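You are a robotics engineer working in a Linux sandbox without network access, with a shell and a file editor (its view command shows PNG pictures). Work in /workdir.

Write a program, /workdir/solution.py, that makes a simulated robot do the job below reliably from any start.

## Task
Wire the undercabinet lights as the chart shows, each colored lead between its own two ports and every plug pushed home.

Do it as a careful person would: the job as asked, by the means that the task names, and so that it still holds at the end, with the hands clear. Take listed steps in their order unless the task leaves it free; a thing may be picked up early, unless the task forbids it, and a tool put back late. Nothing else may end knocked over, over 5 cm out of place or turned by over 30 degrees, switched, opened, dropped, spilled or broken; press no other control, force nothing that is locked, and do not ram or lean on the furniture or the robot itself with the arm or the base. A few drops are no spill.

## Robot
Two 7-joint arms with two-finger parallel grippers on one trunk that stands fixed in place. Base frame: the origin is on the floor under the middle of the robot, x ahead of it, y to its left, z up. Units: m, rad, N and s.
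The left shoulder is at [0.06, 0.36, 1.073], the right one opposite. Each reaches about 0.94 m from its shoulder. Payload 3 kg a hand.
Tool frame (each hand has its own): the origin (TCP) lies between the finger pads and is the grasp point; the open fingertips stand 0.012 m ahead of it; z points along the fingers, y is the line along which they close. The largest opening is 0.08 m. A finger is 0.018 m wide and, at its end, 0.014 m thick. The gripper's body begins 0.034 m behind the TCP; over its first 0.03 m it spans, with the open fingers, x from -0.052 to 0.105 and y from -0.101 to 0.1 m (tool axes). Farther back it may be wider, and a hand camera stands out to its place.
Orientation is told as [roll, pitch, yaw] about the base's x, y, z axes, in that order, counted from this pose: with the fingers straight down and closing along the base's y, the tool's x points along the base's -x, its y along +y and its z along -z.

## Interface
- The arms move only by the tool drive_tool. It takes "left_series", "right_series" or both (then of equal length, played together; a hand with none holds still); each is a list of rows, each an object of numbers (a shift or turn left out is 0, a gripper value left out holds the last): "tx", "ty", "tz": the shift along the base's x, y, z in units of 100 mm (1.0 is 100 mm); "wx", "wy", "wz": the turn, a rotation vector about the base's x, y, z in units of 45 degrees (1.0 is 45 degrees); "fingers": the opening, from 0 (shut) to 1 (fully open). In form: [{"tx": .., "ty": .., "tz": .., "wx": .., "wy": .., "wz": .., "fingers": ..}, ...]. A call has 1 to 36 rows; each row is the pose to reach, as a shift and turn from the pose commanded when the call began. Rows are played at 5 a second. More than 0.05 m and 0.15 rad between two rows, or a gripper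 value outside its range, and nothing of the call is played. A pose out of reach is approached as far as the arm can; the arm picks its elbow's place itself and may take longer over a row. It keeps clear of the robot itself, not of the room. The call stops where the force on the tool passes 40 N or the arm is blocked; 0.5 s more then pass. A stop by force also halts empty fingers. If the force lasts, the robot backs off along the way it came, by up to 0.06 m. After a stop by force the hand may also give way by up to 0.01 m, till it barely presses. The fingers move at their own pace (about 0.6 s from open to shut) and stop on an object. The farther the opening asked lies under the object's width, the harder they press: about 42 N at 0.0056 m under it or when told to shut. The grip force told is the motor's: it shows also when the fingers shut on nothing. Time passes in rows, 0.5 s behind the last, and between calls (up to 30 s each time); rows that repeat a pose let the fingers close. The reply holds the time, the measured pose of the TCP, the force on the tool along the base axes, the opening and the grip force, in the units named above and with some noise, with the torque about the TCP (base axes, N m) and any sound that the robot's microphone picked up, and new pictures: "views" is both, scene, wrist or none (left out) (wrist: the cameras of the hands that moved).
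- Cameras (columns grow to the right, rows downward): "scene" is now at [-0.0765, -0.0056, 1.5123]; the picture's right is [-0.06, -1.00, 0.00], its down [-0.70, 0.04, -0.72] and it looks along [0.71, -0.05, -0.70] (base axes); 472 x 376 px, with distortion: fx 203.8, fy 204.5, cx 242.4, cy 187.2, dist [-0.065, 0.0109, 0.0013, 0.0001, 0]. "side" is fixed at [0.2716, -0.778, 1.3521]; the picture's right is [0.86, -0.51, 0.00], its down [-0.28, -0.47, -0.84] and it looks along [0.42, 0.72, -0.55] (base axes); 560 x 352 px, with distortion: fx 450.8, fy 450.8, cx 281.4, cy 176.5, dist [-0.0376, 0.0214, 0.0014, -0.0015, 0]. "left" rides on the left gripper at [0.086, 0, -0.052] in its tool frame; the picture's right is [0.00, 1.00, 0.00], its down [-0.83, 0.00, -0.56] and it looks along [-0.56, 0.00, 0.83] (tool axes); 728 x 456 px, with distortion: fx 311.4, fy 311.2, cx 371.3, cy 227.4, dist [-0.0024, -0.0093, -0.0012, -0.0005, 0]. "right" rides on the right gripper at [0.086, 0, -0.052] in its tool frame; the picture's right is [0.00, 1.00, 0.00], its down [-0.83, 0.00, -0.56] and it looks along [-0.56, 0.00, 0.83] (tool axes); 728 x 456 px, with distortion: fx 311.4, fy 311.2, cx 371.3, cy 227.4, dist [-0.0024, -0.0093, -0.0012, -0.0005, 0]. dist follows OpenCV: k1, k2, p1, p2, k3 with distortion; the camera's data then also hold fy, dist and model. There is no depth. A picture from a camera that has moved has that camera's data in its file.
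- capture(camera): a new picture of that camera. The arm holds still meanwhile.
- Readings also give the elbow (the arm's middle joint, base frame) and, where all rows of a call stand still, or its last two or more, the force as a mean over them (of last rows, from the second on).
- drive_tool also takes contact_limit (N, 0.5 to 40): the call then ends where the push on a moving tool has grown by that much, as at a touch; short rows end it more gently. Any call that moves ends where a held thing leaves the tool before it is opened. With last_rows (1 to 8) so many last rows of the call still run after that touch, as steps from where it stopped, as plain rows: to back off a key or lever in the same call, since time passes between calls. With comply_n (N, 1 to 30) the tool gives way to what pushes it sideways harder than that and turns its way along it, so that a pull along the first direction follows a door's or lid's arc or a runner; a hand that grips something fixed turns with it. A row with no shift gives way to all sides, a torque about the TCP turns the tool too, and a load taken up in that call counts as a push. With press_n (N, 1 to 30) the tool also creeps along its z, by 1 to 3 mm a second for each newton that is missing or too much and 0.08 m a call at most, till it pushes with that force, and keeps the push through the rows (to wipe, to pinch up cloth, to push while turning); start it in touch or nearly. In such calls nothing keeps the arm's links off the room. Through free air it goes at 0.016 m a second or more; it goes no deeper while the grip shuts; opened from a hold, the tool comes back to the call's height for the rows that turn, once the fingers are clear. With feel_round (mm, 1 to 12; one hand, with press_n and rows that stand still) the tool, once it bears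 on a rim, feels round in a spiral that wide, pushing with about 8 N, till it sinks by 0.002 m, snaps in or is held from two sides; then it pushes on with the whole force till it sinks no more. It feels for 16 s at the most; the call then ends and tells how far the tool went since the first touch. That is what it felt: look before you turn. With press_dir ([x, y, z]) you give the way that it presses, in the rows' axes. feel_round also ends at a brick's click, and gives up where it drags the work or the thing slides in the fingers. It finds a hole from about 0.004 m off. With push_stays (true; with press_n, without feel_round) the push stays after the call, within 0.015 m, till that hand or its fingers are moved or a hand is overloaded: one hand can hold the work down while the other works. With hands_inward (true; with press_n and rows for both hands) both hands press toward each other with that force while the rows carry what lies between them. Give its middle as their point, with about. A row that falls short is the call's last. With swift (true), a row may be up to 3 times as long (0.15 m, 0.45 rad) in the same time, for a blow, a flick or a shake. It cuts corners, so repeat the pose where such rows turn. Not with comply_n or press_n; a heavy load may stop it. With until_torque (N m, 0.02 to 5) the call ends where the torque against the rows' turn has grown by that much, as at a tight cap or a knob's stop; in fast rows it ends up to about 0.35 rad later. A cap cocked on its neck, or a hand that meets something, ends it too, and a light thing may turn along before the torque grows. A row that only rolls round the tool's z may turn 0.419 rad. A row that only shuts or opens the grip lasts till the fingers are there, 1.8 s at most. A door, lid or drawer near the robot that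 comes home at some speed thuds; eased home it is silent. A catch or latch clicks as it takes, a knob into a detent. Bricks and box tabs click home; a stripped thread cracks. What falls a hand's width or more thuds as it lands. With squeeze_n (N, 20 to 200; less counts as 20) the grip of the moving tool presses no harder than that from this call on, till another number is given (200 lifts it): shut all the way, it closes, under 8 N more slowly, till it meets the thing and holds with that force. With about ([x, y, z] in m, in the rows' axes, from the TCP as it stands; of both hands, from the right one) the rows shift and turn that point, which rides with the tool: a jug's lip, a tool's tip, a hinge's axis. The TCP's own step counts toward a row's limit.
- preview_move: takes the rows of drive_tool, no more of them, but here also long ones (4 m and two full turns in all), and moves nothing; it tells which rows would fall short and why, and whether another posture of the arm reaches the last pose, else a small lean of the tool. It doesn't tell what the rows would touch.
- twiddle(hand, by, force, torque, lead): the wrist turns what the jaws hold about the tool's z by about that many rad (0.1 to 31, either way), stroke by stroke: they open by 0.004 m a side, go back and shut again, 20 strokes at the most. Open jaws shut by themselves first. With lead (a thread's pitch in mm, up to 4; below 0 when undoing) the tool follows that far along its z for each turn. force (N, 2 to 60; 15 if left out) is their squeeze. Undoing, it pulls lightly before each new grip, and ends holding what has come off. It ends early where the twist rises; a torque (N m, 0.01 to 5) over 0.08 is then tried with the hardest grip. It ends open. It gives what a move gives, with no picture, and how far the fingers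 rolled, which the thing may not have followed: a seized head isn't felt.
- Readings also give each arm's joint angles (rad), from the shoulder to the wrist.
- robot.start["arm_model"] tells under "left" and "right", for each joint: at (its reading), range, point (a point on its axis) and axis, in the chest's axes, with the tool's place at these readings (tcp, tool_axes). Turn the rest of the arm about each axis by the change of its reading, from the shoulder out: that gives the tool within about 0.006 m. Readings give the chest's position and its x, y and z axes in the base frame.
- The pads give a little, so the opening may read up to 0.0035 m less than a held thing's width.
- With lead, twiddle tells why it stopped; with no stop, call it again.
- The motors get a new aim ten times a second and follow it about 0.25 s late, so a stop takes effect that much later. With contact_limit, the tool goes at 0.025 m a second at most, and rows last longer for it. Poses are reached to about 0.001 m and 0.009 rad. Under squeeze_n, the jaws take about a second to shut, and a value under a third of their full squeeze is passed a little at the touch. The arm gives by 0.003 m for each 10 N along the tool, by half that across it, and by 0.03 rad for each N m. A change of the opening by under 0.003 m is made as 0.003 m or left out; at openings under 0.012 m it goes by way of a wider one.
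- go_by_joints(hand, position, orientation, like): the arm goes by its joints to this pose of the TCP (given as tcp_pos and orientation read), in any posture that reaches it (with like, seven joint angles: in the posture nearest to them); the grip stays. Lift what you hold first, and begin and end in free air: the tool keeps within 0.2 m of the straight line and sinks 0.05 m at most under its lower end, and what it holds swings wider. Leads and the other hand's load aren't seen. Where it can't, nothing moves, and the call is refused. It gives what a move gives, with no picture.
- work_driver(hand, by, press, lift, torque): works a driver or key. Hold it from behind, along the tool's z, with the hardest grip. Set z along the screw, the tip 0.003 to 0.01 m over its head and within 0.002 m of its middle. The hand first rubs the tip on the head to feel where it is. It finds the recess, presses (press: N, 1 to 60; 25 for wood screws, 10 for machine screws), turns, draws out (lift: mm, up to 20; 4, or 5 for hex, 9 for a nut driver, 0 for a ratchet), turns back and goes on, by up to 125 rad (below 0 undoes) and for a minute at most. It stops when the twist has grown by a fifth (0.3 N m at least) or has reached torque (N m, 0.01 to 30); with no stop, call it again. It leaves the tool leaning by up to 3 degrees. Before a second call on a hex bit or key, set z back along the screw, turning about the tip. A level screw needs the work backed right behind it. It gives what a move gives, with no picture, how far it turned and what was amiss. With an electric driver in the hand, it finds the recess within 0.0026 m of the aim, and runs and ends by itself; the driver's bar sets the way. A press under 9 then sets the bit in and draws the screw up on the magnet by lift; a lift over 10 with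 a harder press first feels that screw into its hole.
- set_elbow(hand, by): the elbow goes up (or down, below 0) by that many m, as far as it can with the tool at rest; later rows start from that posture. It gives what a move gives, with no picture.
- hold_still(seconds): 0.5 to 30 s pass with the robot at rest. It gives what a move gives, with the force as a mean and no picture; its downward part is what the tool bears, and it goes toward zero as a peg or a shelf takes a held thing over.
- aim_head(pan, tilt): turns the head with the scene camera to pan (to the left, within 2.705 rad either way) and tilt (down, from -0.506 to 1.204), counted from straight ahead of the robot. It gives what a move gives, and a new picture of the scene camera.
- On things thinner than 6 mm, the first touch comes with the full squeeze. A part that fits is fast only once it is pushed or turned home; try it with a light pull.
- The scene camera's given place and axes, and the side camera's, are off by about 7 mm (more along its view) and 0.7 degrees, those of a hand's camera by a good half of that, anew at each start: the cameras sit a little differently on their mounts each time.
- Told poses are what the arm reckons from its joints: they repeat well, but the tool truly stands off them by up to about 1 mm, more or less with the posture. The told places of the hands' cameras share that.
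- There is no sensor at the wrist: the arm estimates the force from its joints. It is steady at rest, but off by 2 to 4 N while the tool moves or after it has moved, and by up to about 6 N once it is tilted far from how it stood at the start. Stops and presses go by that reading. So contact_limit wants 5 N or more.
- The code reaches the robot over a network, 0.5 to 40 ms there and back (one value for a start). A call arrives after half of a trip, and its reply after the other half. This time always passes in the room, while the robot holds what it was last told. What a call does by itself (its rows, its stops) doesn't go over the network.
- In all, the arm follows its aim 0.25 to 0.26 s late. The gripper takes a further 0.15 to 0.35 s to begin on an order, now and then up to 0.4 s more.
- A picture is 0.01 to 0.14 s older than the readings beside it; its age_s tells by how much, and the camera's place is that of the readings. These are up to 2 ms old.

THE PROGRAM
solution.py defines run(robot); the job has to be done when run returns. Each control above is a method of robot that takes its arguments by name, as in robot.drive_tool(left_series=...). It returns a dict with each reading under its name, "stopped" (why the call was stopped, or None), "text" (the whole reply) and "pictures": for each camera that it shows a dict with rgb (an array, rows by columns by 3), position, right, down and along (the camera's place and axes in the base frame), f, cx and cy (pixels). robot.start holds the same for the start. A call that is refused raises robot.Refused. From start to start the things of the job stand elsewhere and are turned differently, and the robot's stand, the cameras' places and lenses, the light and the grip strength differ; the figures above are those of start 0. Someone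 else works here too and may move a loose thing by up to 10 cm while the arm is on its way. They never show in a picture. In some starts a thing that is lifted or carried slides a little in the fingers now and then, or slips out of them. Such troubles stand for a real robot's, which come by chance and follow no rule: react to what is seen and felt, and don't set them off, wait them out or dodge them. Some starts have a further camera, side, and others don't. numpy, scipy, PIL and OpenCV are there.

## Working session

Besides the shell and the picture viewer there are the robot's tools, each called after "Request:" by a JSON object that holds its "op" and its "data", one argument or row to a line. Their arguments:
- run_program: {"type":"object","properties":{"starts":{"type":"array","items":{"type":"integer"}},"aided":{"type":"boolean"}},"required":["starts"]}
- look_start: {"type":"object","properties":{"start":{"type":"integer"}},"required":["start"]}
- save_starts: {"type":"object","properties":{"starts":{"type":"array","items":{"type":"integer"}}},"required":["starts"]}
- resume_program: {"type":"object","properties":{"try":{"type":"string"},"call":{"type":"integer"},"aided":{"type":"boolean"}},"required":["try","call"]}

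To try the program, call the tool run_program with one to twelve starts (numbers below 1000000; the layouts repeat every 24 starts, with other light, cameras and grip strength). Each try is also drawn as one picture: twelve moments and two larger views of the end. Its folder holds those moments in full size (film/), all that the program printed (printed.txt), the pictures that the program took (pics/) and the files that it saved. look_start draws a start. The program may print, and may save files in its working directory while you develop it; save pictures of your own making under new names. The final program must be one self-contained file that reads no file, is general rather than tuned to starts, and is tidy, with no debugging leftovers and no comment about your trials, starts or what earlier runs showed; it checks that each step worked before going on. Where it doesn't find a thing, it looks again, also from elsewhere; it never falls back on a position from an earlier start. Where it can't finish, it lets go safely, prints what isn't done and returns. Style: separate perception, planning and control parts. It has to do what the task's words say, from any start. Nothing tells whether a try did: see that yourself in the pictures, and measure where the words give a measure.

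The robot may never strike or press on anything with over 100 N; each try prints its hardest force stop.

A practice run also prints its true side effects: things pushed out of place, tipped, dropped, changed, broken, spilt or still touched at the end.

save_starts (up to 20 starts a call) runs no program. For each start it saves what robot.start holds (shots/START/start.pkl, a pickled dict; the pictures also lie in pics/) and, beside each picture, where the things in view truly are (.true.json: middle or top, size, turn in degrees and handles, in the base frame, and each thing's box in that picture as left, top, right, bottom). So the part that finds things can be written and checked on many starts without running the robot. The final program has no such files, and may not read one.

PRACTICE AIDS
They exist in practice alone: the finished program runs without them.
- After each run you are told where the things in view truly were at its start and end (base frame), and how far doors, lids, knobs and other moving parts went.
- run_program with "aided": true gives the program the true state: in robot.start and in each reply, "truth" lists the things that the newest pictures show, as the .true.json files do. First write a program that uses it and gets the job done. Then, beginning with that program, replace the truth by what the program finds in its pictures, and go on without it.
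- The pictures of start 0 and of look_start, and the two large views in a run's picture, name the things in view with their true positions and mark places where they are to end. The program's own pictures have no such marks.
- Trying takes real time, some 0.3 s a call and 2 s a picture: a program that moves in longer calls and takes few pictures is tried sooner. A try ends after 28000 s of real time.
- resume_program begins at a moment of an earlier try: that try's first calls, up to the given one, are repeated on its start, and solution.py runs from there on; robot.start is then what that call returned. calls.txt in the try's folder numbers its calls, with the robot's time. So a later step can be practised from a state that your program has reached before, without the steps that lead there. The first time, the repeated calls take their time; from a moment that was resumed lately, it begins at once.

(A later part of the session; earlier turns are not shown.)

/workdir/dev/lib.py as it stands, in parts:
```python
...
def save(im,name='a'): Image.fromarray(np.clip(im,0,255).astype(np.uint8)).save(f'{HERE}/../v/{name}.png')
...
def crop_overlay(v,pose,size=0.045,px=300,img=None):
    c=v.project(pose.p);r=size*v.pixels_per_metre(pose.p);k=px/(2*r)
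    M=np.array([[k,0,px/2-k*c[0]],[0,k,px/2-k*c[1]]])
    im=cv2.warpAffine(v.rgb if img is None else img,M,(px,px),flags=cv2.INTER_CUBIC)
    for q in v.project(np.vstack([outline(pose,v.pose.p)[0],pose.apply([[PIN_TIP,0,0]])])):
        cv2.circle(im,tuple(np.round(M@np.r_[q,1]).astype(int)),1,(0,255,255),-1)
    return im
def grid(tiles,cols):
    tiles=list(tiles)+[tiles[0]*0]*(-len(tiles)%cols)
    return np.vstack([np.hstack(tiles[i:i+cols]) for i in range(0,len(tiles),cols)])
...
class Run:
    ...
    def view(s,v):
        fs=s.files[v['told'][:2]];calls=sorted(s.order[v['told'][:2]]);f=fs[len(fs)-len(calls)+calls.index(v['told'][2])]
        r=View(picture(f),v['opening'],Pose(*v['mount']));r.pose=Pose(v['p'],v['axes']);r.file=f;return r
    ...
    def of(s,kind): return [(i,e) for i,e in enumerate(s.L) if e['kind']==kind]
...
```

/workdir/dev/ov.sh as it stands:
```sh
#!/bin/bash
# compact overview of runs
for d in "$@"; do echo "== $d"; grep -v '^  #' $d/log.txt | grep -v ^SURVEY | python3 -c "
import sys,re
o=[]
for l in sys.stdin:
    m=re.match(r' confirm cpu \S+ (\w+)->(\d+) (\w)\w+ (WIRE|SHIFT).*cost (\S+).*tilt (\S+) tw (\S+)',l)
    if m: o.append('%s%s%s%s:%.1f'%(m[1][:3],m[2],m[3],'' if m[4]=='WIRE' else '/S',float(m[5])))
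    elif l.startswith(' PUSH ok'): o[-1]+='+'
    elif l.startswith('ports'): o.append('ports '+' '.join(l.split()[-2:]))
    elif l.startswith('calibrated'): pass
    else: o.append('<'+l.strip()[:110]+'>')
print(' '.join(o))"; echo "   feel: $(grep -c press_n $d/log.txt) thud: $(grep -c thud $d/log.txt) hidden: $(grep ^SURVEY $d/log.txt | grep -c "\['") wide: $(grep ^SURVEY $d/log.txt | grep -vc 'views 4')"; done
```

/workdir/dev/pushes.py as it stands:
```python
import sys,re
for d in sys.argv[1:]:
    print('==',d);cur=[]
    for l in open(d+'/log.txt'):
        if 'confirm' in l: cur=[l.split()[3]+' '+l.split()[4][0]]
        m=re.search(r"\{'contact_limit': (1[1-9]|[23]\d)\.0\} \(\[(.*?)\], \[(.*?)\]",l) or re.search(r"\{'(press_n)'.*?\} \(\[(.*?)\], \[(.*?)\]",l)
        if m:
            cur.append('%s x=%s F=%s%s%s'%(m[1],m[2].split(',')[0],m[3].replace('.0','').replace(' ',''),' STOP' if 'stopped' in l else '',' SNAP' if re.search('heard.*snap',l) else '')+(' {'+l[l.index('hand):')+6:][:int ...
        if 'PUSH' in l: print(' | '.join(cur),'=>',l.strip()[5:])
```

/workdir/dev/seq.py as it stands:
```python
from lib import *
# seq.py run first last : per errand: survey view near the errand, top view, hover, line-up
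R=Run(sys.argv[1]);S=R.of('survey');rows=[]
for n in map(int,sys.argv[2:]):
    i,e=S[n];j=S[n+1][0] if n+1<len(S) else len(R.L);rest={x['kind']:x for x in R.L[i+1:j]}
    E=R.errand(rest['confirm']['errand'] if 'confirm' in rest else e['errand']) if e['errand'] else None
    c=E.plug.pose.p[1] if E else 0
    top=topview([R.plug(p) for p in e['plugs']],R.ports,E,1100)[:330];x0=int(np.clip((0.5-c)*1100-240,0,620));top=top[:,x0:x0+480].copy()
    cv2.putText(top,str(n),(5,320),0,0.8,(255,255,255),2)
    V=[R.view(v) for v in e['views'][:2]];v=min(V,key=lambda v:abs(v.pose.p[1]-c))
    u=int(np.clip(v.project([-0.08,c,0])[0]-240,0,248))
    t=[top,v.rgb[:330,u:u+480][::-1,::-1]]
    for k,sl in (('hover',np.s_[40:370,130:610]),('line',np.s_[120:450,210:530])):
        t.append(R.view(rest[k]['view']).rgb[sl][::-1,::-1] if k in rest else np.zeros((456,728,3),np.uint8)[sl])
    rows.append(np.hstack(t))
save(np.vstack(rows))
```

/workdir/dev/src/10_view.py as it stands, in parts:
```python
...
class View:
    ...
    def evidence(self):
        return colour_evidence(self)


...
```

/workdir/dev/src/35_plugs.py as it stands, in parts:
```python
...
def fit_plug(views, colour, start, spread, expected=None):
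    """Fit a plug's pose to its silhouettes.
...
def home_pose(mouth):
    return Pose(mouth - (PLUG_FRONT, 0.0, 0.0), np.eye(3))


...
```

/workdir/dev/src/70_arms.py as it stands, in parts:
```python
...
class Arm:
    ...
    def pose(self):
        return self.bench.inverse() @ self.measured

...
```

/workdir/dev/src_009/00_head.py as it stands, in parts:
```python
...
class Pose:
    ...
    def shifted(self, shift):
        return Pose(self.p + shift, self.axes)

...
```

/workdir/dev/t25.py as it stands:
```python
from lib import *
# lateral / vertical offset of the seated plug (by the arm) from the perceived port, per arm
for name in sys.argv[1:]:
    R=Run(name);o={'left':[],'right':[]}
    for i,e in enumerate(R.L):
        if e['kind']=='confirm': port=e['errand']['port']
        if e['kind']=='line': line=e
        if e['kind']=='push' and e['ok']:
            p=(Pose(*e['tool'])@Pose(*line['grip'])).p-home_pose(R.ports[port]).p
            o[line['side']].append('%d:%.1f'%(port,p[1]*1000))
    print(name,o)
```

```bash
cd /workdir/dev; ./ov.sh ../runs/011_start{6,7,8,10,11,15,16,17}; python3 t25.py 011_start{6,7,8,10,11,15,16,17}
```

```text
== ../runs/011_start6
ports 0.0345 ryrykbkbgwwg red2l:0.4+ yel3l:0.7+ yel1l:0.3+ gre11r:0.3+ whi10r:0.3+ bla4r:1.0 <PIN -5.9>+ whi9r:0.3+ bla6r:0.6+ blu7r:0.5+ gre8r/S:3.4 gre8r:0.3+ blu5r:3.3+ red0l:6.4 <!! line_up Setback the plug could not be carried to its port> red0l/S:4.5 red0l:0.4+ <INSPECT [-1.2, -0.3, -2.1, -1.6, -2.0, -0.7, -1.5, -0.8, -1.8, -0.6, -0.7, -0.8]> <END 455.1>
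   feel: 1 thud: 0 hidden: 1 wide: 0
== ../runs/011_start7
ports 0.0345 ryrykbkbgwwg gre11r:0.3+ blu5r:0.3+ red2l:0.5 <PIN 2.2>+ yel3l:0.6+ red0l:0.3+ gre8r:0.3+ whi10r:0.3+ yel1l/S:3.5 whi9r/S:4.1 whi9r:0.3+ bla4r/S:3.2 bla6r:0.3+ blu7r:0.8+ yel1l/S:3.2 yel1l:0.4+ bla4r/S:2.9 bla4r:0.6 <PIN -2.3>+ <INSPECT [-1.3, -0.2, -1.4, -2.3, -2.6, -0.7, -0.9, -0.8, -1.6, -0.0, -1.5, -0.2]> <END 498.8>
   feel: 1 thud: 0 hidden: 0 wide: 0
== ../runs/011_start8
ports 0.0345 ryrykbkbgwwg whi10r:0.3+ yel1l:0.3+ whi9r:0.3+ red2l:0.3+ bla4l:0.7+ blu7r:0.3+ blu5r:0.5+ red0l:2.5+ gre8r:0.4+ gre11r:0.8+ yel3l/S:3.1 yel3l:0.4+ bla6r/S:6.9 bla6r/S:3.7 bla6r:0.4+ <INSPECT [-0.5, -0.8, -0.2, -0.6, -1.0, -1.6, -1.3, -0.9, -0.2, 1.4, -0.0, 1.2]> <END 469.8>
   feel: 0 thud: 0 hidden: 3 wide: 1
== ../runs/011_start10
ports 0.0345 ryrykbkbgwwg whi9r:0.3+ gre11r:0.3+ gre8r:0.3+ whi10r:0.3+ red0l:0.4+ bla4l:0.3+ yel1l:0.4+ bla6r:0.7+ blu7r:0.5+ red2l:1.6+ blu5l/S:3.7 blu5l:1.5+ yel3l/S:5.1 yel3l:0.5+ <INSPECT [-0.7, -1.5, -0.9, -1.7, -1.0, -0.7, -1.0, -0.7, -0.8, 0.5, -4.2, 0.2]> whi10r/S:2.9 whi10r/S:2.9 whi10r/S:2.9 whi10r/S:2.9 whi10r/S:2.9 whi10r/S:2.9 whi10r/S:2.9 whi10r:0.9 <PIN 6.0>+ <INSPECT [-1.1, -1.9, -1.1, -2.0, -1.4, -0.9, -1.0, -0.6, -0.6, 0.4, -5.8, 0.1]> whi10r:0.4+ <INSPECT [-1.0, -2.9, -1.3, -2.1, -1.5, -0.8, -1.0, -0.7, -0.9, 0.0, -3.5, 0.1]> <END 693.0>
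   feel: 1 thud: 0 hidden: 7 wide: 7
== ../runs/011_start11
ports 0.0345 ryrykbkbgwwg whi10r:0.3+ bla6r:0.3+ red2l:0.4+ blu7r:0.5+ whi9r:0.5+ gre8r:0.4+ blu5r:0.9+ yel3l:1.0+ red0l:0.3+ yel1l/S:3.1 yel1l:0.3+ gre11r:1.0 <PIN -4.2> <PUSH FAILED [-18.2, -337.7, 32.7] h0 r0> gre11r:1.0+ bla4r:2.7 <PIN -3.1>+ <INSPECT [-0.5, -0.4, -0.9, -1.5, -1.9, -0.9, -1.7, -1.1, -1.7, -0.7, 0.2, 0.3]> <END 436.1>
   feel: 1 thud: 0 hidden: 0 wide: 0
== ../runs/011_start15
ports 0.0345 ryrykbkbgwwg blu5l:1.0+ gre11r:0.3 <PIN 2.1>+ red2l:0.3+ yel3l:0.3+ red0l:0.3+ bla4l:0.4+ whi9r:0.4+ gre8r:0.3+ bla6r:0.6+ blu7r:0.4+ whi10r/S:3.0 whi10r:0.3+ yel1l:6.5 <PIN 4.0> <PUSH FAILED [-23.9, 278.6, 31.1] h0 r-1> yel1l:0.4 <PIN 6.8> <PUSH FAILED [-23.7, 278.3, 32.7] h-0 r-0> yel1l/S:3.9 yel1l:0.3+ <INSPECT [-1.2, -1.4, -0.5, -1.0, -1.5, -0.8, -1.2, -0.9, -1.1, -0.7, -1.7, -0.3]> <END 523.4>
   feel: 2 thud: 0 hidden: 0 wide: 0
== ../runs/011_start16
ports 0.034 ryrykbkbgwwg red0l:0.4+ blu5r:0.4+ red2l:0.5+ yel1l:0.4+ bla4r:0.6+ whi10r:1.1 <PIN 1.7>+ whi9r:0.4+ gre8r:0.4+ gre11r:0.8+ bla6r:1.4+ yel3l:4.4+ blu7r/S:3.2 blu7r:0.5 <!! take Setback the fingers do not hold the plug> blu7r:0.6 <!! take Setback the fingers do not hold the plug> blu7r:0.9 <!! take Setback the fingers do not hold the plug> blu7r:1.9 <PIN -12.4> <PUSH FAILED [-20.3, -106.5, 40.8] h0 r0> blu7r:0.4 <!! take Setback something kept the fingers from coming down> blu7r:0.6+ <INSPECT [-0.5, 0.7, -0.5, -0.9, -0.1, -0.2, -0.8, -0.7, -0.5, 0.6, -0.8, -0.2]> <END 538.0>
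   feel: 2 thud: 0 hidden: 0 wide: 0
== ../runs/011_start17
ports 0.035 ryrykbkbgwwg gre11r:0.3 <PIN -1.6>+ blu5r:0.3+ bla4r:0.4+ bla6r:0.3+ red2l:0.5+ whi9r:0.6+ gre8r:0.3+ yel3l:1.0+ yel1l:0.3+ whi10r:1.3+ blu7r/S:3.0 blu7r:0.5+ red0r/S:5.5 red0l/S:8.8 red0l:6.6 <!! take Setback the fingers do not hold the plug> red0l:6.4 <PIN 4.3>+ <INSPECT [-2.3, -0.9, -1.8, -2.2, -1.5, -0.9, -1.4, -0.4, -0.6, 1.2, -0.3, -0.5]> <END 465.8>
   feel: 1 thud: 0 hidden: 0 wide: 0
011_start6 {'left': ['2:-1.0', '3:-0.9', '1:-0.9', '0:-1.2'], 'right': ['11:-0.1', '10:-0.1', '4:-0.0', '9:-0.2', '6:0.1', '7:0.1', '8:-0.2', '5:0.0']}
011_start7 {'left': ['2:-0.4', '3:-0.7', '0:-0.8', '1:-0.4'], 'right': ['11:0.4', '5:0.1', '8:0.5', '10:0.4', '9:0.6', '6:0.3', '7:0.6', '4:0.1']}
011_start8 {'left': ['1:-1.0', '2:-0.3', '4:-0.7', '0:-0.9', '3:-0.6'], 'right': ['10:1.1', '9:1.0', '7:1.1', '5:0.6', '8:1.0', '11:0.8', '6:1.4']}
011_start10 {'left': ['0:-0.0', '4:-0.5', '1:-0.2', '2:-0.6', '5:-0.4', '3:-0.1'], 'right': ['9:0.4', '11:0.2', '8:0.3', '10:0.3', '6:0.0', '7:0.2', '10:0.6', '10:0.2']}
011_start11 {'left': ['2:1.0', '3:0.3', '0:0.6', '1:0.4'], 'right': ['10:-0.1', '6:-0.2', '7:-0.3', '9:0.0', '8:0.3', '5:-0.4', '11:0.4', '4:-0.4']}
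011_start15 {'left': ['5:0.4', '2:0.2', '3:0.2', '0:0.2', '4:0.4', '1:0.2'], 'right': ['11:1.1', '9:0.8', '8:0.6', '6:0.3', '7:0.5', '10:0.8']}
011_start16 {'left': ['0:0.4', '2:0.7', '1:1.0', '3:1.2'], 'right': ['5:-0.5', '4:-0.6', '10:-0.1', '9:-0.1', '8:-0.3', '11:-0.3', '6:-0.2', '7:0.0']}
011_start17 {'left': ['2:-0.3', '3:-0.5', '1:-0.7', '0:-1.0'], 'right': ['11:-0.6', '5:1.0', '4:1.2', '6:0.6', '9:0.5', '8:0.4', '10:0.0', '7:0.6']}
```

```bash
cd /workdir/dev; cat t23.py; grep -n -A200 -m1 INSPECT ../runs/011_start10/log.txt | grep -v "views': 'wrist'\|capture" | cut -c1-250 | awk 'NR<24 || NR>84' | head -70
```

```text
from lib import *
t=[]
for name,port in (('009_start13',0),('009_start3',2)):
    R=Run(name);e=R.of('inspect')[-1][1]
    for v in e['views'][::2]: t.append(crop_overlay(R.view(v),home_pose(R.ports[port]),0.07,380)[::-1,::-1])
    print([x for x in e['truth'] if x['name']=='red plug'])
save(grid(t,4))
244:INSPECT [-0.7, -1.5, -0.9, -1.7, -1.0, -0.7, -1.0, -0.7, -0.8, 0.5, -4.2, 0.2]
251-SURVEY 14 cpu 4.7 views 12 plugs 12 ['white'] filled [0, 1, 2, 3, 4, 5, 6, 7, 8, 9, 11] white->10 right SHIFT [-170.0, -255.0, 33.5] h0 r-0 cost 2.86 plug [-15.8, -255.0, 32.5] h-1 r-0 open 18 tilt 19 tw 0 grip [-30.3, 0.0, 8.2]
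252-  #207 drive_tool t 435.1 [('l', 7), ('r', 7)]   
254- confirm cpu 0.0 white->10 right SHIFT [-170.0, -255.0, 33.5] h0 r-0 cost 2.86 plug [-15.8, -255.0, 32.5] h-1 r-0 open 18 tilt 19 tw 0 grip [-30.3, 0.0, 8.2]
255-  #209 drive_tool t 436.0 [('r', 1)]  ([0.7403, -0.2145, 0.8031], [0.0, -1.0, -1.0], 0.0176)  
256-  #210 drive_tool t 438.2 [('r', 8)] {'contact_limit': 10.0} ([0.7521, -0.2136, 0.7699], [-0.0, 0.0, -3.0], 0.0176)  
257-  #211 drive_tool t 439.3 [('r', 1)]  ([0.7519, -0.2135, 0.7699], [-0.0, 0.0, -3.0], 0.0026)  
258-  #212 drive_tool t 440.8 [('r', 7)] {'contact_limit': 14.0} ([0.7515, -0.2138, 0.7765], [-1.0, 2.0, -8.0], 0.0026) stopped in row 1 (right hand): the force on the tool changed by as much as was asked; the commanded pose now lies on the row's lin
259-  #213 drive_tool t 442.2 [('r', 1)] {'contact_limit': 14.0} ([0.7509, -0.2122, 0.7758], [1.0, -1.0, -6.0], 0.0026) stopped in row 1 (right hand): the force on the tool changed by as much as was asked; the commanded pose now lies on the row's lin
260-  #214 drive_tool t 443.0 [('r', 1)] {'contact_limit': 8.0} ([0.7512, -0.2117, 0.7748], [1.0, -3.0, -5.0], 0.0026)  
261-  #215 drive_tool t 444.5 [('r', 2)]  ([0.7497, -0.2098, 0.7779], [0.0, -0.0, -1.0], 0.0237)  
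262-  #216 drive_tool t 448.4 [('r', 3)] {'contact_limit': 14.0} ([0.7201, -0.207, 0.8578], [-1.0, 0.0, -2.0], 0.0237)  
269-SURVEY 15 cpu 4.9 views 12 plugs 12 ['white'] filled [0, 1, 2, 3, 4, 5, 6, 7, 8, 9, 11] white->10 right SHIFT [-170.0, -256.4, 34.9] h0 r-0 cost 2.86 plug [-17.0, -256.4, 33.9] h-1 r-0 open 18 tilt 19 tw 0 grip [-30.3, 0.0, 8.2]
270-  #223 drive_tool t 465.5 [('l', 7), ('r', 7)]   
272- confirm cpu 0.0 white->10 right SHIFT [-170.0, -256.4, 34.9] h0 r-0 cost 2.86 plug [-17.0, -256.4, 33.9] h-1 r-0 open 18 tilt 19 tw 0 grip [-30.3, 0.0, 8.2]
273-  #225 drive_tool t 466.5 [('r', 1)]  ([0.7391, -0.2157, 0.8046], [0.0, 1.0, 1.0], 0.0179)  
274-  #226 drive_tool t 468.8 [('r', 8)] {'contact_limit': 10.0} ([0.7509, -0.216, 0.7719], [-2.0, 2.0, 0.0], 0.0179)  
275-  #227 drive_tool t 469.9 [('r', 1)]  ([0.7509, -0.2157, 0.772], [-2.0, 2.0, -1.0], 0.0026)  
276-  #228 drive_tool t 471.4 [('r', 7)] {'contact_limit': 14.0} ([0.7508, -0.2158, 0.7762], [-1.0, 2.0, -7.0], 0.0026) stopped in row 1 (right hand): the force on the tool changed by as much as was asked; the commanded pose now lies on the row's lin
277-  #229 drive_tool t 472.9 [('r', 1)] {'contact_limit': 14.0} ([0.75, -0.2115, 0.7764], [3.0, -2.0, -6.0], 0.0026) stopped in row 1 (right hand): the force on the tool changed by as much as was asked; the commanded pose now lies on the row's line,
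278-  #230 drive_tool t 473.7 [('r', 1)] {'contact_limit': 8.0} ([0.7503, -0.211, 0.7753], [3.0, -3.0, -3.0], 0.0026)  
279-  #231 drive_tool t 475.0 [('r', 2)]  ([0.7486, -0.2092, 0.7776], [1.0, 2.0, -1.0], 0.0234)  
280-  #232 drive_tool t 478.9 [('r', 3)] {'contact_limit': 14.0} ([0.7178, -0.207, 0.8572], [2.0, 1.0, -1.0], 0.0234)  
380-  #320 drive_tool t 646.6 [('r', 5)] {'contact_limit': 14.0} ([0.7402, -0.2151, 0.7821], [1.0, 1.0, -1.0], 0.0134)  
382- PIN 6.0
383-  #322 drive_tool t 649.0 [('r', 9)] {'contact_limit': 12.0} ([0.7746, -0.2141, 0.7762], [-2.0, 2.0, -0.0], 0.0134)  
384-  #323 drive_tool t 650.5 [('r', 4)] {'contact_limit': 33.0} ([0.7764, -0.2144, 0.7766], [1.0, 1.0, 1.0], 0.0134) stopped in row 4 (right hand): the force on the tool changed by as much as was asked; the commanded pose now lies on the row's line,
385-  #324 drive_tool t 658.3 [('r', 2)] {'press_n': 20.0, 'feel_round': 7.0, 'press_dir': [0.9999993534084894, -0.0011371818689368217, 0.0]} ([0.7768, -0.2145, 0.7781], [-2.0, 2.0, -0.0], 0.0134) stopped in row 2 (right hand): it sank and bears agai
386-  #325 drive_tool t 659.7 [('r', 3)] {'contact_limit': 40.0} ([0.7774, -0.214, 0.7771], [-5.0, 1.0, 2.0], 0.0134) stopped in row 3 (right hand): the force on the tool passed its limit at 42 N (the readings are from after the stop); the commanded 
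387-  #326 drive_tool t 660.4 [('r', 1)] {'contact_limit': 5.0} ([0.7773, -0.2142, 0.7766], [-4.0, 2.0, -1.0], 0.0134)  
388-  #327 drive_tool t 661.7 [('r', 5)] {'contact_limit': 10.0} ([0.7773, -0.2142, 0.7766], [-0.0, 2.0, -2.0], 0.0134) stopped in row 4 (right hand): the force on the tool changed by as much as was asked; the commanded pose now lies on the row's lin
389- PUSH ok [-14.9, -254.4, 34.9] h0 r0
390-  #328 drive_tool t 663.0 [('r', 2)]  ([0.7774, -0.2144, 0.7765], [-1.0, 2.0, -2.0], 0.0243)  
391-  #329 drive_tool t 664.1 [('r', 3)]  ([0.7511, -0.2151, 0.8554], [0.0, 1.0, 1.0], 0.0243)  
394-INSPECT [-1.1, -1.9, -1.1, -2.0, -1.4, -0.9, -1.0, -0.6, -0.6, 0.4, -5.8, 0.1]
397-SURVEY 22 cpu 0.7 views 4 plugs 12  filled [0, 1, 2, 3, 4, 5, 6, 7, 8, 9, 11] white->10 right WIRE cost 0.44 plug [-19.6, -256.5, 32.4] h-4 r-2 open 27 tilt 18 tw 0 grip [-4.5, 0.0, 9.4]
398-  #334 drive_tool t 673.2 [('l', 6), ('r', 6)]   
400- confirm cpu 0.1 white->10 right WIRE cost 0.44 plug [-18.8, -256.4, 33.3] h-3 r-1 open 27 tilt 18 tw 0 grip [-4.4, -0.0, 9.7]
401-  #336 drive_tool t 674.0 [('r', 1)]  ([0.7627, -0.2148, 0.8164], [2.0, 0.0, 0.0], 0.0272)  
402-  #337 drive_tool t 676.2 [('r', 8)] {'contact_limit': 10.0} ([0.7728, -0.2159, 0.7804], [1.0, 1.0, 1.0], 0.0272)  
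403-  #338 drive_tool t 677.5 [('r', 1)]  ([0.7735, -0.2131, 0.7803], [0.0, 4.0, 0.0], 0.0134)  
404-  #339 drive_tool t 681.8 [('r', 4)] {'contact_limit': 14.0} ([0.7404, -0.2142, 0.7802], [0.0, 1.0, -2.0], 0.0134)  
406-  #341 drive_tool t 683.8 [('r', 7)] {'contact_limit': 12.0} ([0.7729, -0.2147, 0.7805], [-4.0, 1.0, -1.0], 0.0134)  
407-  #342 drive_tool t 685.1 [('r', 4)] {'contact_limit': 33.0} ([0.7787, -0.2146, 0.7805], [-27.0, -0.0, 3.0], 0.0134)  ['heard: snap']
408- PUSH ok [-13.4, -254.8, 33.6] h-0 r-0
409-  #343 drive_tool t 686.2 [('r', 2)]  ([0.779, -0.2156, 0.7805], [0.0, 1.0, -1.0], 0.0243)  
410-  #344 drive_tool t 687.4 [('r', 3)]  ([0.7544, -0.2164, 0.8554], [2.0, 1.0, -2.0], 0.0243)  
413-INSPECT [-1.0, -2.9, -1.3, -2.1, -1.5, -0.8, -1.0, -0.7, -0.9, 0.0, -3.5, 0.1]
414-  #347 drive_tool t 693.0 [('l', 6), ('r', 6)]   
415-END 693.0
```

```bash
cd /workdir/dev; cat > t28.py <<'EOF'
from lib import *
R=Run(sys.argv[1]);port=int(sys.argv[2]);c=R.chart[port];m=R.ports[port];t=[]
for i,e in R.of('inspect'):
    V=[R.view(v) for v in e['views']]
    p=fit_plug(V,c,home_pose(m).shifted((-0.002,0,0)),np.array([0.008,0.001,0.001,0.01,0.01,0.02]))
    tr=[np.round(x['centre'],4).tolist() for x in (e['truth'] or []) if c+' plug' in x['name']] if isinstance(e['truth'],list) else e['truth']
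    print(np.round((p.p-home_pose(m).p)*1000,1),tr)
    for v in V:
        if abs(v.pose.p[1]-m[1])<0.25: t+=[crop_overlay(v,p)[::-1,::-1],crop_overlay(v,p,img=np.repeat((v.evidence[c][...,None]*127+128).astype(np.uint8),3,2))[::-1,::-1]]
save(grid(t,4))
EOF
python3 t28.py 011_start10 10
```

```text
[-4.2 -0.3  0.3] [[0.786, -0.139, 0.775], [0.786, -0.214, 0.775]]
[-5.8 -0.1 -0.1] [[0.786, -0.139, 0.775], [0.78, -0.214, 0.775]]
[-3.5 -0.5  0.3] [[0.786, -0.139, 0.775], [0.786, -0.214, 0.775]]
```

View /workdir/v/a.png

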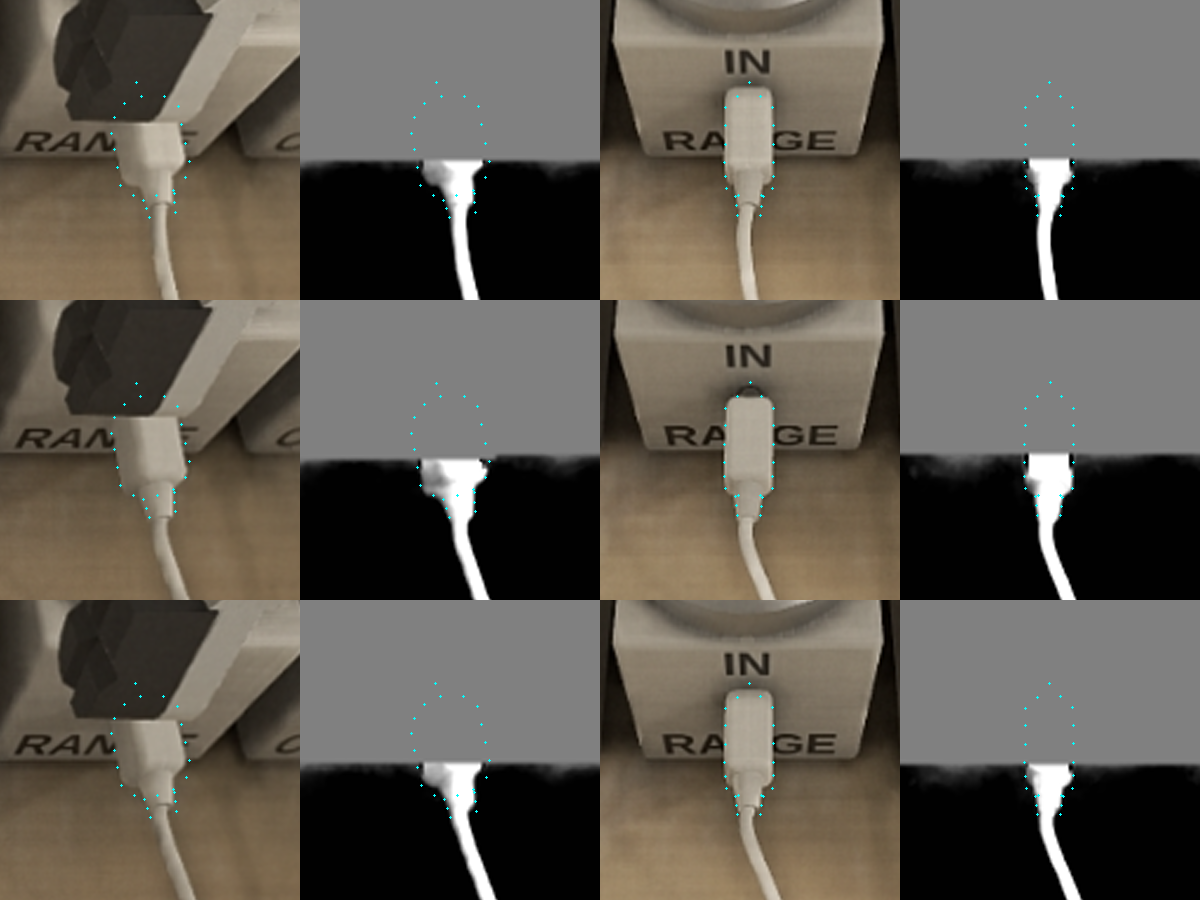

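```bash
cd /workdir/dev; python3 pushes.py ../runs/01[01]* ../runs/009_start{13,3,5} > /tmp/p.txt; echo ok: $(grep -c '=> ok' /tmp/p.txt); echo "ok without snap:"; grep '=> ok' /tmp/p.txt | grep -v SNAP | sed 's/{[^}]*}//' | cut -c1-260; echo failed:; grep 'FAILED' /tmp/p.txt | sed 's/; the commanded[^}]*}//' | cut -c1-330; grep -ho "heard: [a-z ,]*" ../runs/011*/log.txt | sort | uniq -c; grep -h 'heard' ../runs/011*/log.txt | grep -v "limit': \(33\|40\|12\).0\|press_n" | cut -c1-200;  grep -h stopped ../runs/011*/log.txt | sed 's/.*stopped in row [0-9]* ([a-z ]*): //' | sed 's/[0-9]\+/N/g' | cut -c1-150 | sort | uniq -c
```

```text
ok: 139
ok without snap:
black->6 r | 14 x=0.7415 F=-1,2,3 | 12 x=0.769 F=-2,0,-0 STOP | 33 x=0.7692 F=-5,1,-0 STOP | press_n x=0.7745 F=-4,1,0 STOP  => ok [-14.3, -43.0, 34.3] h-0 r-2
white->10 r | 14 x=0.7402 F=1,1,-1 | 12 x=0.7746 F=-2,2,-0 | 33 x=0.7764 F=1,1,1 STOP | press_n x=0.7768 F=-2,2,-0 STOP  => ok [-14.9, -254.4, 34.9] h0 r0
yellow->3 l | 12 x=0.7683 F=-5,4,2 STOP | press_n x=0.7741 F=-3,2,0 STOP  => ok [-16.1, 146.5, 34.1] h-0 r-2
green->11 r | 12 x=0.7637 F=-3,-0,1 STOP | press_n x=0.7691 F=-2,0,-2 STOP  => ok [-15.5, -362.7, 34.0] h-0 r-1
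red->2 l | 12 x=0.7665 F=-1,-2,1 STOP | 33 x=0.7687 F=-2,3,4 STOP | press_n x=0.7714 F=-1,-2,-0 STOP  => ok [-13.9, 184.4, 30.2] h-0 r-1
black->4 r | 12 x=0.7705 F=-3,2,0 STOP | 33 x=0.7706 F=-8,1,2 STOP | press_n x=0.7754 F=-5,0,2 STOP  => ok [-11.0, 92.7, 26.9] h-0 r-1
failed:
green->11 r | 14 x=0.742 F=0,1,2 | 12 x=0.7668 F=-0,1,-0 STOP | press_n x=0.7724 F=-8,15,-3 => FAILED [-18.2, -337.7, 32.7] h0 r0
yellow->1 l | 14 x=0.7433 F=-1,-1,-0 | 12 x=0.755 F=0,-0,-3 STOP | press_n x=0.7616 F=-6,-4,-2 => FAILED [-23.9, 278.6, 31.1] h0 r-1
yellow->1 l | 14 x=0.7416 F=-0,-1,-0 | 12 x=0.7731 F=-10,0,2 | 33 x=0.7762 F=-36,2,6 | press_n x=0.7755 F=-3,-8,-6 => FAILED [-23.7, 278.3, 32.7] h-0 r-0
blue->7 r | 14 x=0.7428 F=1,1,0 | 12 x=0.778 F=0,0,-1 | 33 x=0.7882 F=-6,1,-1 | press_n x=0.7883 F=-9,5,-3 => FAILED [-20.3, -106.5, 40.8] h0 r0
white->10 r | 12 x=0.7713 F=-1,0,1 STOP | 33 x=0.7733 F=-1,1,-0 STOP | press_n x=0.7732 F=-10,-0,2 => FAILED [-18.0, -264.3, 32.2] h-0 r0
red->2 l | 12 x=0.7698 F=-1,-0,-1 STOP | 33 x=0.7699 F=-4,0,-0 STOP | press_n x=0.7702 F=-9,2,1 => FAILED [-23.1, 180.3, 37.7] h-0 r0
      1 heard: pop
     97 heard: snap
  #310 drive_tool t 626.8 [('r', 3)] {'contact_limit': 8.0} ([0.747, -0.1951, 0.7749], [1.0, -0.0, -1.0], 0.0029)  ['heard: pop']
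      1 it sank and bears again, or is held from two sides; the commanded pose is now the measured one 
      4 it sank and bears again, or is held from two sides; the commanded pose is now the measured one ['heard: snap']
    117 the force on the tool changed by as much as was asked; the commanded pose now lies on the row's line, as far along as the tool got 
     42 the force on the tool changed by as much as was asked; the commanded pose now lies on the row's line, as far along as the tool got ['heard: snap']
      4 the force on the tool passed its limit at N N (the readings are from after the stop); the commanded pose is now the measured one 
      2 the force on the tool passed its limit at N N (the readings are from after the stop); the commanded pose is now the measured one ['heard: snap']
```

```bash
cd /workdir/dev; grep -n -A75 'SURVEY 12' ../runs/011_start16/log.txt | grep -v "views': 'wrist'\|capture\|^[0-9]*.SURVEY" | cut -c1-190 | head -60; python3 seq.py 011_start16 12 13 15 16
```

```text
218-  #178 drive_tool t 379.4 [('l', 13), ('r', 13)]   
220- confirm cpu 0.1 blue->7 right WIRE cost 0.46 plug [-178.2, -121.2, 22.3] h-88 r1 open 30 tilt 12 tw 10 grip [-4.7, 0.0, 8.8]
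221-  #180 drive_tool t 380.3 [('r', 1)]  ([0.6182, -0.2048, 0.8039], [-0.0, 2.0, -1.0], 0.0307)  
222-  #181 drive_tool t 382.2 [('r', 7)] {'contact_limit': 10.0} ([0.6198, -0.2117, 0.7695], [0.0, 1.0, 1.0], 0.0307)  
223-  #182 drive_tool t 383.3 [('r', 1)]  ([0.6198, -0.2118, 0.7699], [0.0, 2.0, 1.0], 0.0182)  
224-!! take Setback the fingers do not hold the plug
225-  #183 drive_tool t 384.6 [('r', 2)]  ([0.6198, -0.2118, 0.7699], [0.0, 1.0, 0.0], 0.0241)  
226-  #184 drive_tool t 388.8 [('r', 3)] {'contact_limit': 14.0} ([0.6148, -0.1928, 0.8579], [0.0, 1.0, -1.0], 0.0241)  
230-  #187 drive_tool t 397.1 [('l', 13), ('r', 13)]   
232- confirm cpu 0.1 blue->7 right WIRE cost 0.58 plug [-178.6, -121.0, 16.4] h-78 r-43 open 27 tilt 18 tw 0 grip [-3.1, -0.0, 5.1]
233-  #189 drive_tool t 398.4 [('r', 3)]  ([0.6226, -0.2322, 0.7946], [-0.0, 1.0, -2.0], 0.0271)  
234-  #190 drive_tool t 401.1 [('r', 7)] {'contact_limit': 10.0} ([0.62, -0.2181, 0.7625], [1.0, 1.0, -2.0], 0.0271)  
235-  #191 drive_tool t 402.2 [('r', 1)]  ([0.62, -0.2182, 0.7625], [1.0, 1.0, -2.0], 0.0182)  
236-!! take Setback the fingers do not hold the plug
237-  #192 drive_tool t 403.6 [('r', 2)]  ([0.6199, -0.2193, 0.7623], [1.0, 2.0, -2.0], 0.0244)  
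238-  #193 drive_tool t 408.0 [('r', 4)] {'contact_limit': 14.0} ([0.628, -0.2608, 0.8505], [-0.0, 0.0, -3.0], 0.0244)  
242-  #196 drive_tool t 415.9 [('l', 11), ('r', 11)]   
244- confirm cpu 0.1 blue->7 right WIRE cost 0.95 plug [-179.4, -122.0, 17.8] h-82 r-38 open 34 tilt 18 tw 20 grip [-3.4, 0.0, 5.0]
245-  #198 drive_tool t 417.2 [('r', 3)]  ([0.6263, -0.2286, 0.7965], [-1.0, 2.0, 1.0], 0.034)  
246-  #199 drive_tool t 419.2 [('r', 7)] {'contact_limit': 10.0} ([0.6199, -0.218, 0.7639], [-1.0, -0.0, 0.0], 0.034)  
247-  #200 drive_tool t 420.3 [('r', 1)]  ([0.6199, -0.218, 0.7639], [-1.0, -0.0, 0.0], 0.0182)  
248-!! take Setback the fingers do not hold the plug
249-  #201 drive_tool t 421.6 [('r', 2)]  ([0.6206, -0.218, 0.7638], [1.0, 1.0, -0.0], 0.0244)  
250-  #202 drive_tool t 426.1 [('r', 4)] {'contact_limit': 14.0} ([0.6366, -0.2487, 0.854], [-1.0, 1.0, -1.0], 0.0244)  
254-  #205 drive_tool t 434.9 [('l', 13), ('r', 13)]   
256- confirm cpu 0.1 blue->7 right WIRE cost 1.89 plug [-175.3, -125.4, 22.0] h-91 r-0 open 30 tilt 12 tw 10 grip [-1.0, -0.0, 12.1]
257-  #207 drive_tool t 436.2 [('r', 3)]  ([0.6226, -0.2119, 0.8084], [-2.0, 2.0, -0.0], 0.0304)  
258-  #208 drive_tool t 438.1 [('r', 7)] {'contact_limit': 10.0} ([0.623, -0.2193, 0.7738], [-0.0, 2.0, 0.0], 0.0304)  
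259-  #209 drive_tool t 439.3 [('r', 1)]  ([0.623, -0.219, 0.774], [-0.0, 2.0, -0.0], 0.0132)  
260-  #210 drive_tool t 447.6 [('r', 13)] {'contact_limit': 14.0} ([0.7428, -0.1976, 0.7865], [1.0, 1.0, 0.0], 0.0132)  
262- PIN -12.4
263-  #212 drive_tool t 449.9 [('r', 9)] {'contact_limit': 12.0} ([0.778, -0.1979, 0.7985], [0.0, 0.0, -1.0], 0.0132)  
264-  #213 drive_tool t 451.2 [('r', 4)] {'contact_limit': 33.0} ([0.7882, -0.1982, 0.7981], [-6.0, 1.0, -1.0], 0.0132)  
265-  #214 drive_tool t 468.0 [('r', 2)] {'press_n': 20.0, 'feel_round': 7.0, 'press_dir': [0.9999972368991248, 0.0023507858506522233, 0.0]} ([0.7883, -0.1996, 0.8029], [-9.0, 5.0, -3.0], 0.
266-  #215 drive_tool t 468.7 [('r', 1)] {'contact_limit': 40.0} ([0.7884, -0.1996, 0.803], [-24.0, 4.0, 2.0], 0.0132)  
267-  #216 drive_tool t 469.4 [('r', 1)] {'contact_limit': 5.0} ([0.7883, -0.1996, 0.8029], [-10.0, 6.0, -3.0], 0.0132)  
268-  #217 drive_tool t 471.7 [('r', 9)] {'contact_limit': 10.0} ([0.7745, -0.2033, 0.8052], [1.0, 1.0, -2.0], 0.0132)  
269- PUSH FAILED [-20.3, -106.5, 40.8] h0 r0
270-  #218 drive_tool t 481.1 [('r', 8)] {'contact_limit': 14.0} ([0.6438, -0.1957, 0.7809], [-1.0, 1.0, 1.0], 0.0132) stopped in row 8 (right hand): the force on the tool changed by as much
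271-  #219 drive_tool t 482.6 [('r', 1)] {'contact_limit': 14.0} ([0.6276, -0.1776, 0.7806], [1.0, 0.0, -0.0], 0.0132)  
272-  #220 drive_tool t 483.6 [('r', 5)] {'contact_limit': 8.0} ([0.6278, -0.1777, 0.7805], [1.0, 2.0, -0.0], 0.0132) stopped in row 2 (right hand): the force on the tool changed by as much 
273-  #221 drive_tool t 484.7 [('r', 2)]  ([0.6278, -0.1773, 0.7806], [-0.0, 0.0, -2.0], 0.0241)  
274-  #222 drive_tool t 488.4 [('r', 3)] {'contact_limit': 14.0} ([0.611, -0.1767, 0.8582], [-0.0, -1.0, -1.0], 0.0241)  
278-  #225 drive_tool t 496.6 [('l', 13), ('r', 13)]   
280- confirm cpu 0.2 blue->7 right WIRE cost 0.37 plug [-174.1, -86.5, 7.1] h-76 r0 open 27 tilt 12 tw 0 grip [-4.7, -0.0, 8.9]
281-  #227 drive_tool t 497.5 [('r', 1)]  ([0.6203, -0.1708, 0.7891], [-1.0, 2.0, -0.0], 0.0274)  
282-  #228 drive_tool t 499.6 [('r', 7)] {'contact_limit': 10.0} ([0.6224, -0.1754, 0.7636], [1.0, 1.0, 2.0], 0.0274) stopped in row 7 (right hand): the force on the tool changed by as much 
283-!! take Setback something kept the fingers from coming down
284-  #229 drive_tool t 500.5 [('r', 2)]  ([0.622, -0.1761, 0.764], [2.0, 3.0, 0.0], 0.0274)  
285-  #230 drive_tool t 504.9 [('r', 4)] {'contact_limit': 14.0} ([0.6169, -0.1573, 0.8577], [-0.0, 1.0, 1.0], 0.0274)  
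289-  #233 drive_tool t 512.6 [('l', 10), ('r', 10)]   
291- confirm cpu 0.1 blue->7 right WIRE cost 0.60 plug [-151.8, -84.3, 15.4] h-42 r-41 open 27 tilt 18 tw 0 grip [-3.3, 0.0, 5.1]
292-  #235 drive_tool t 514.3 [('r', 5)]  ([0.6564, -0.1893, 0.7939], [0.0, -1.0, -1.0], 0.0271)  
```

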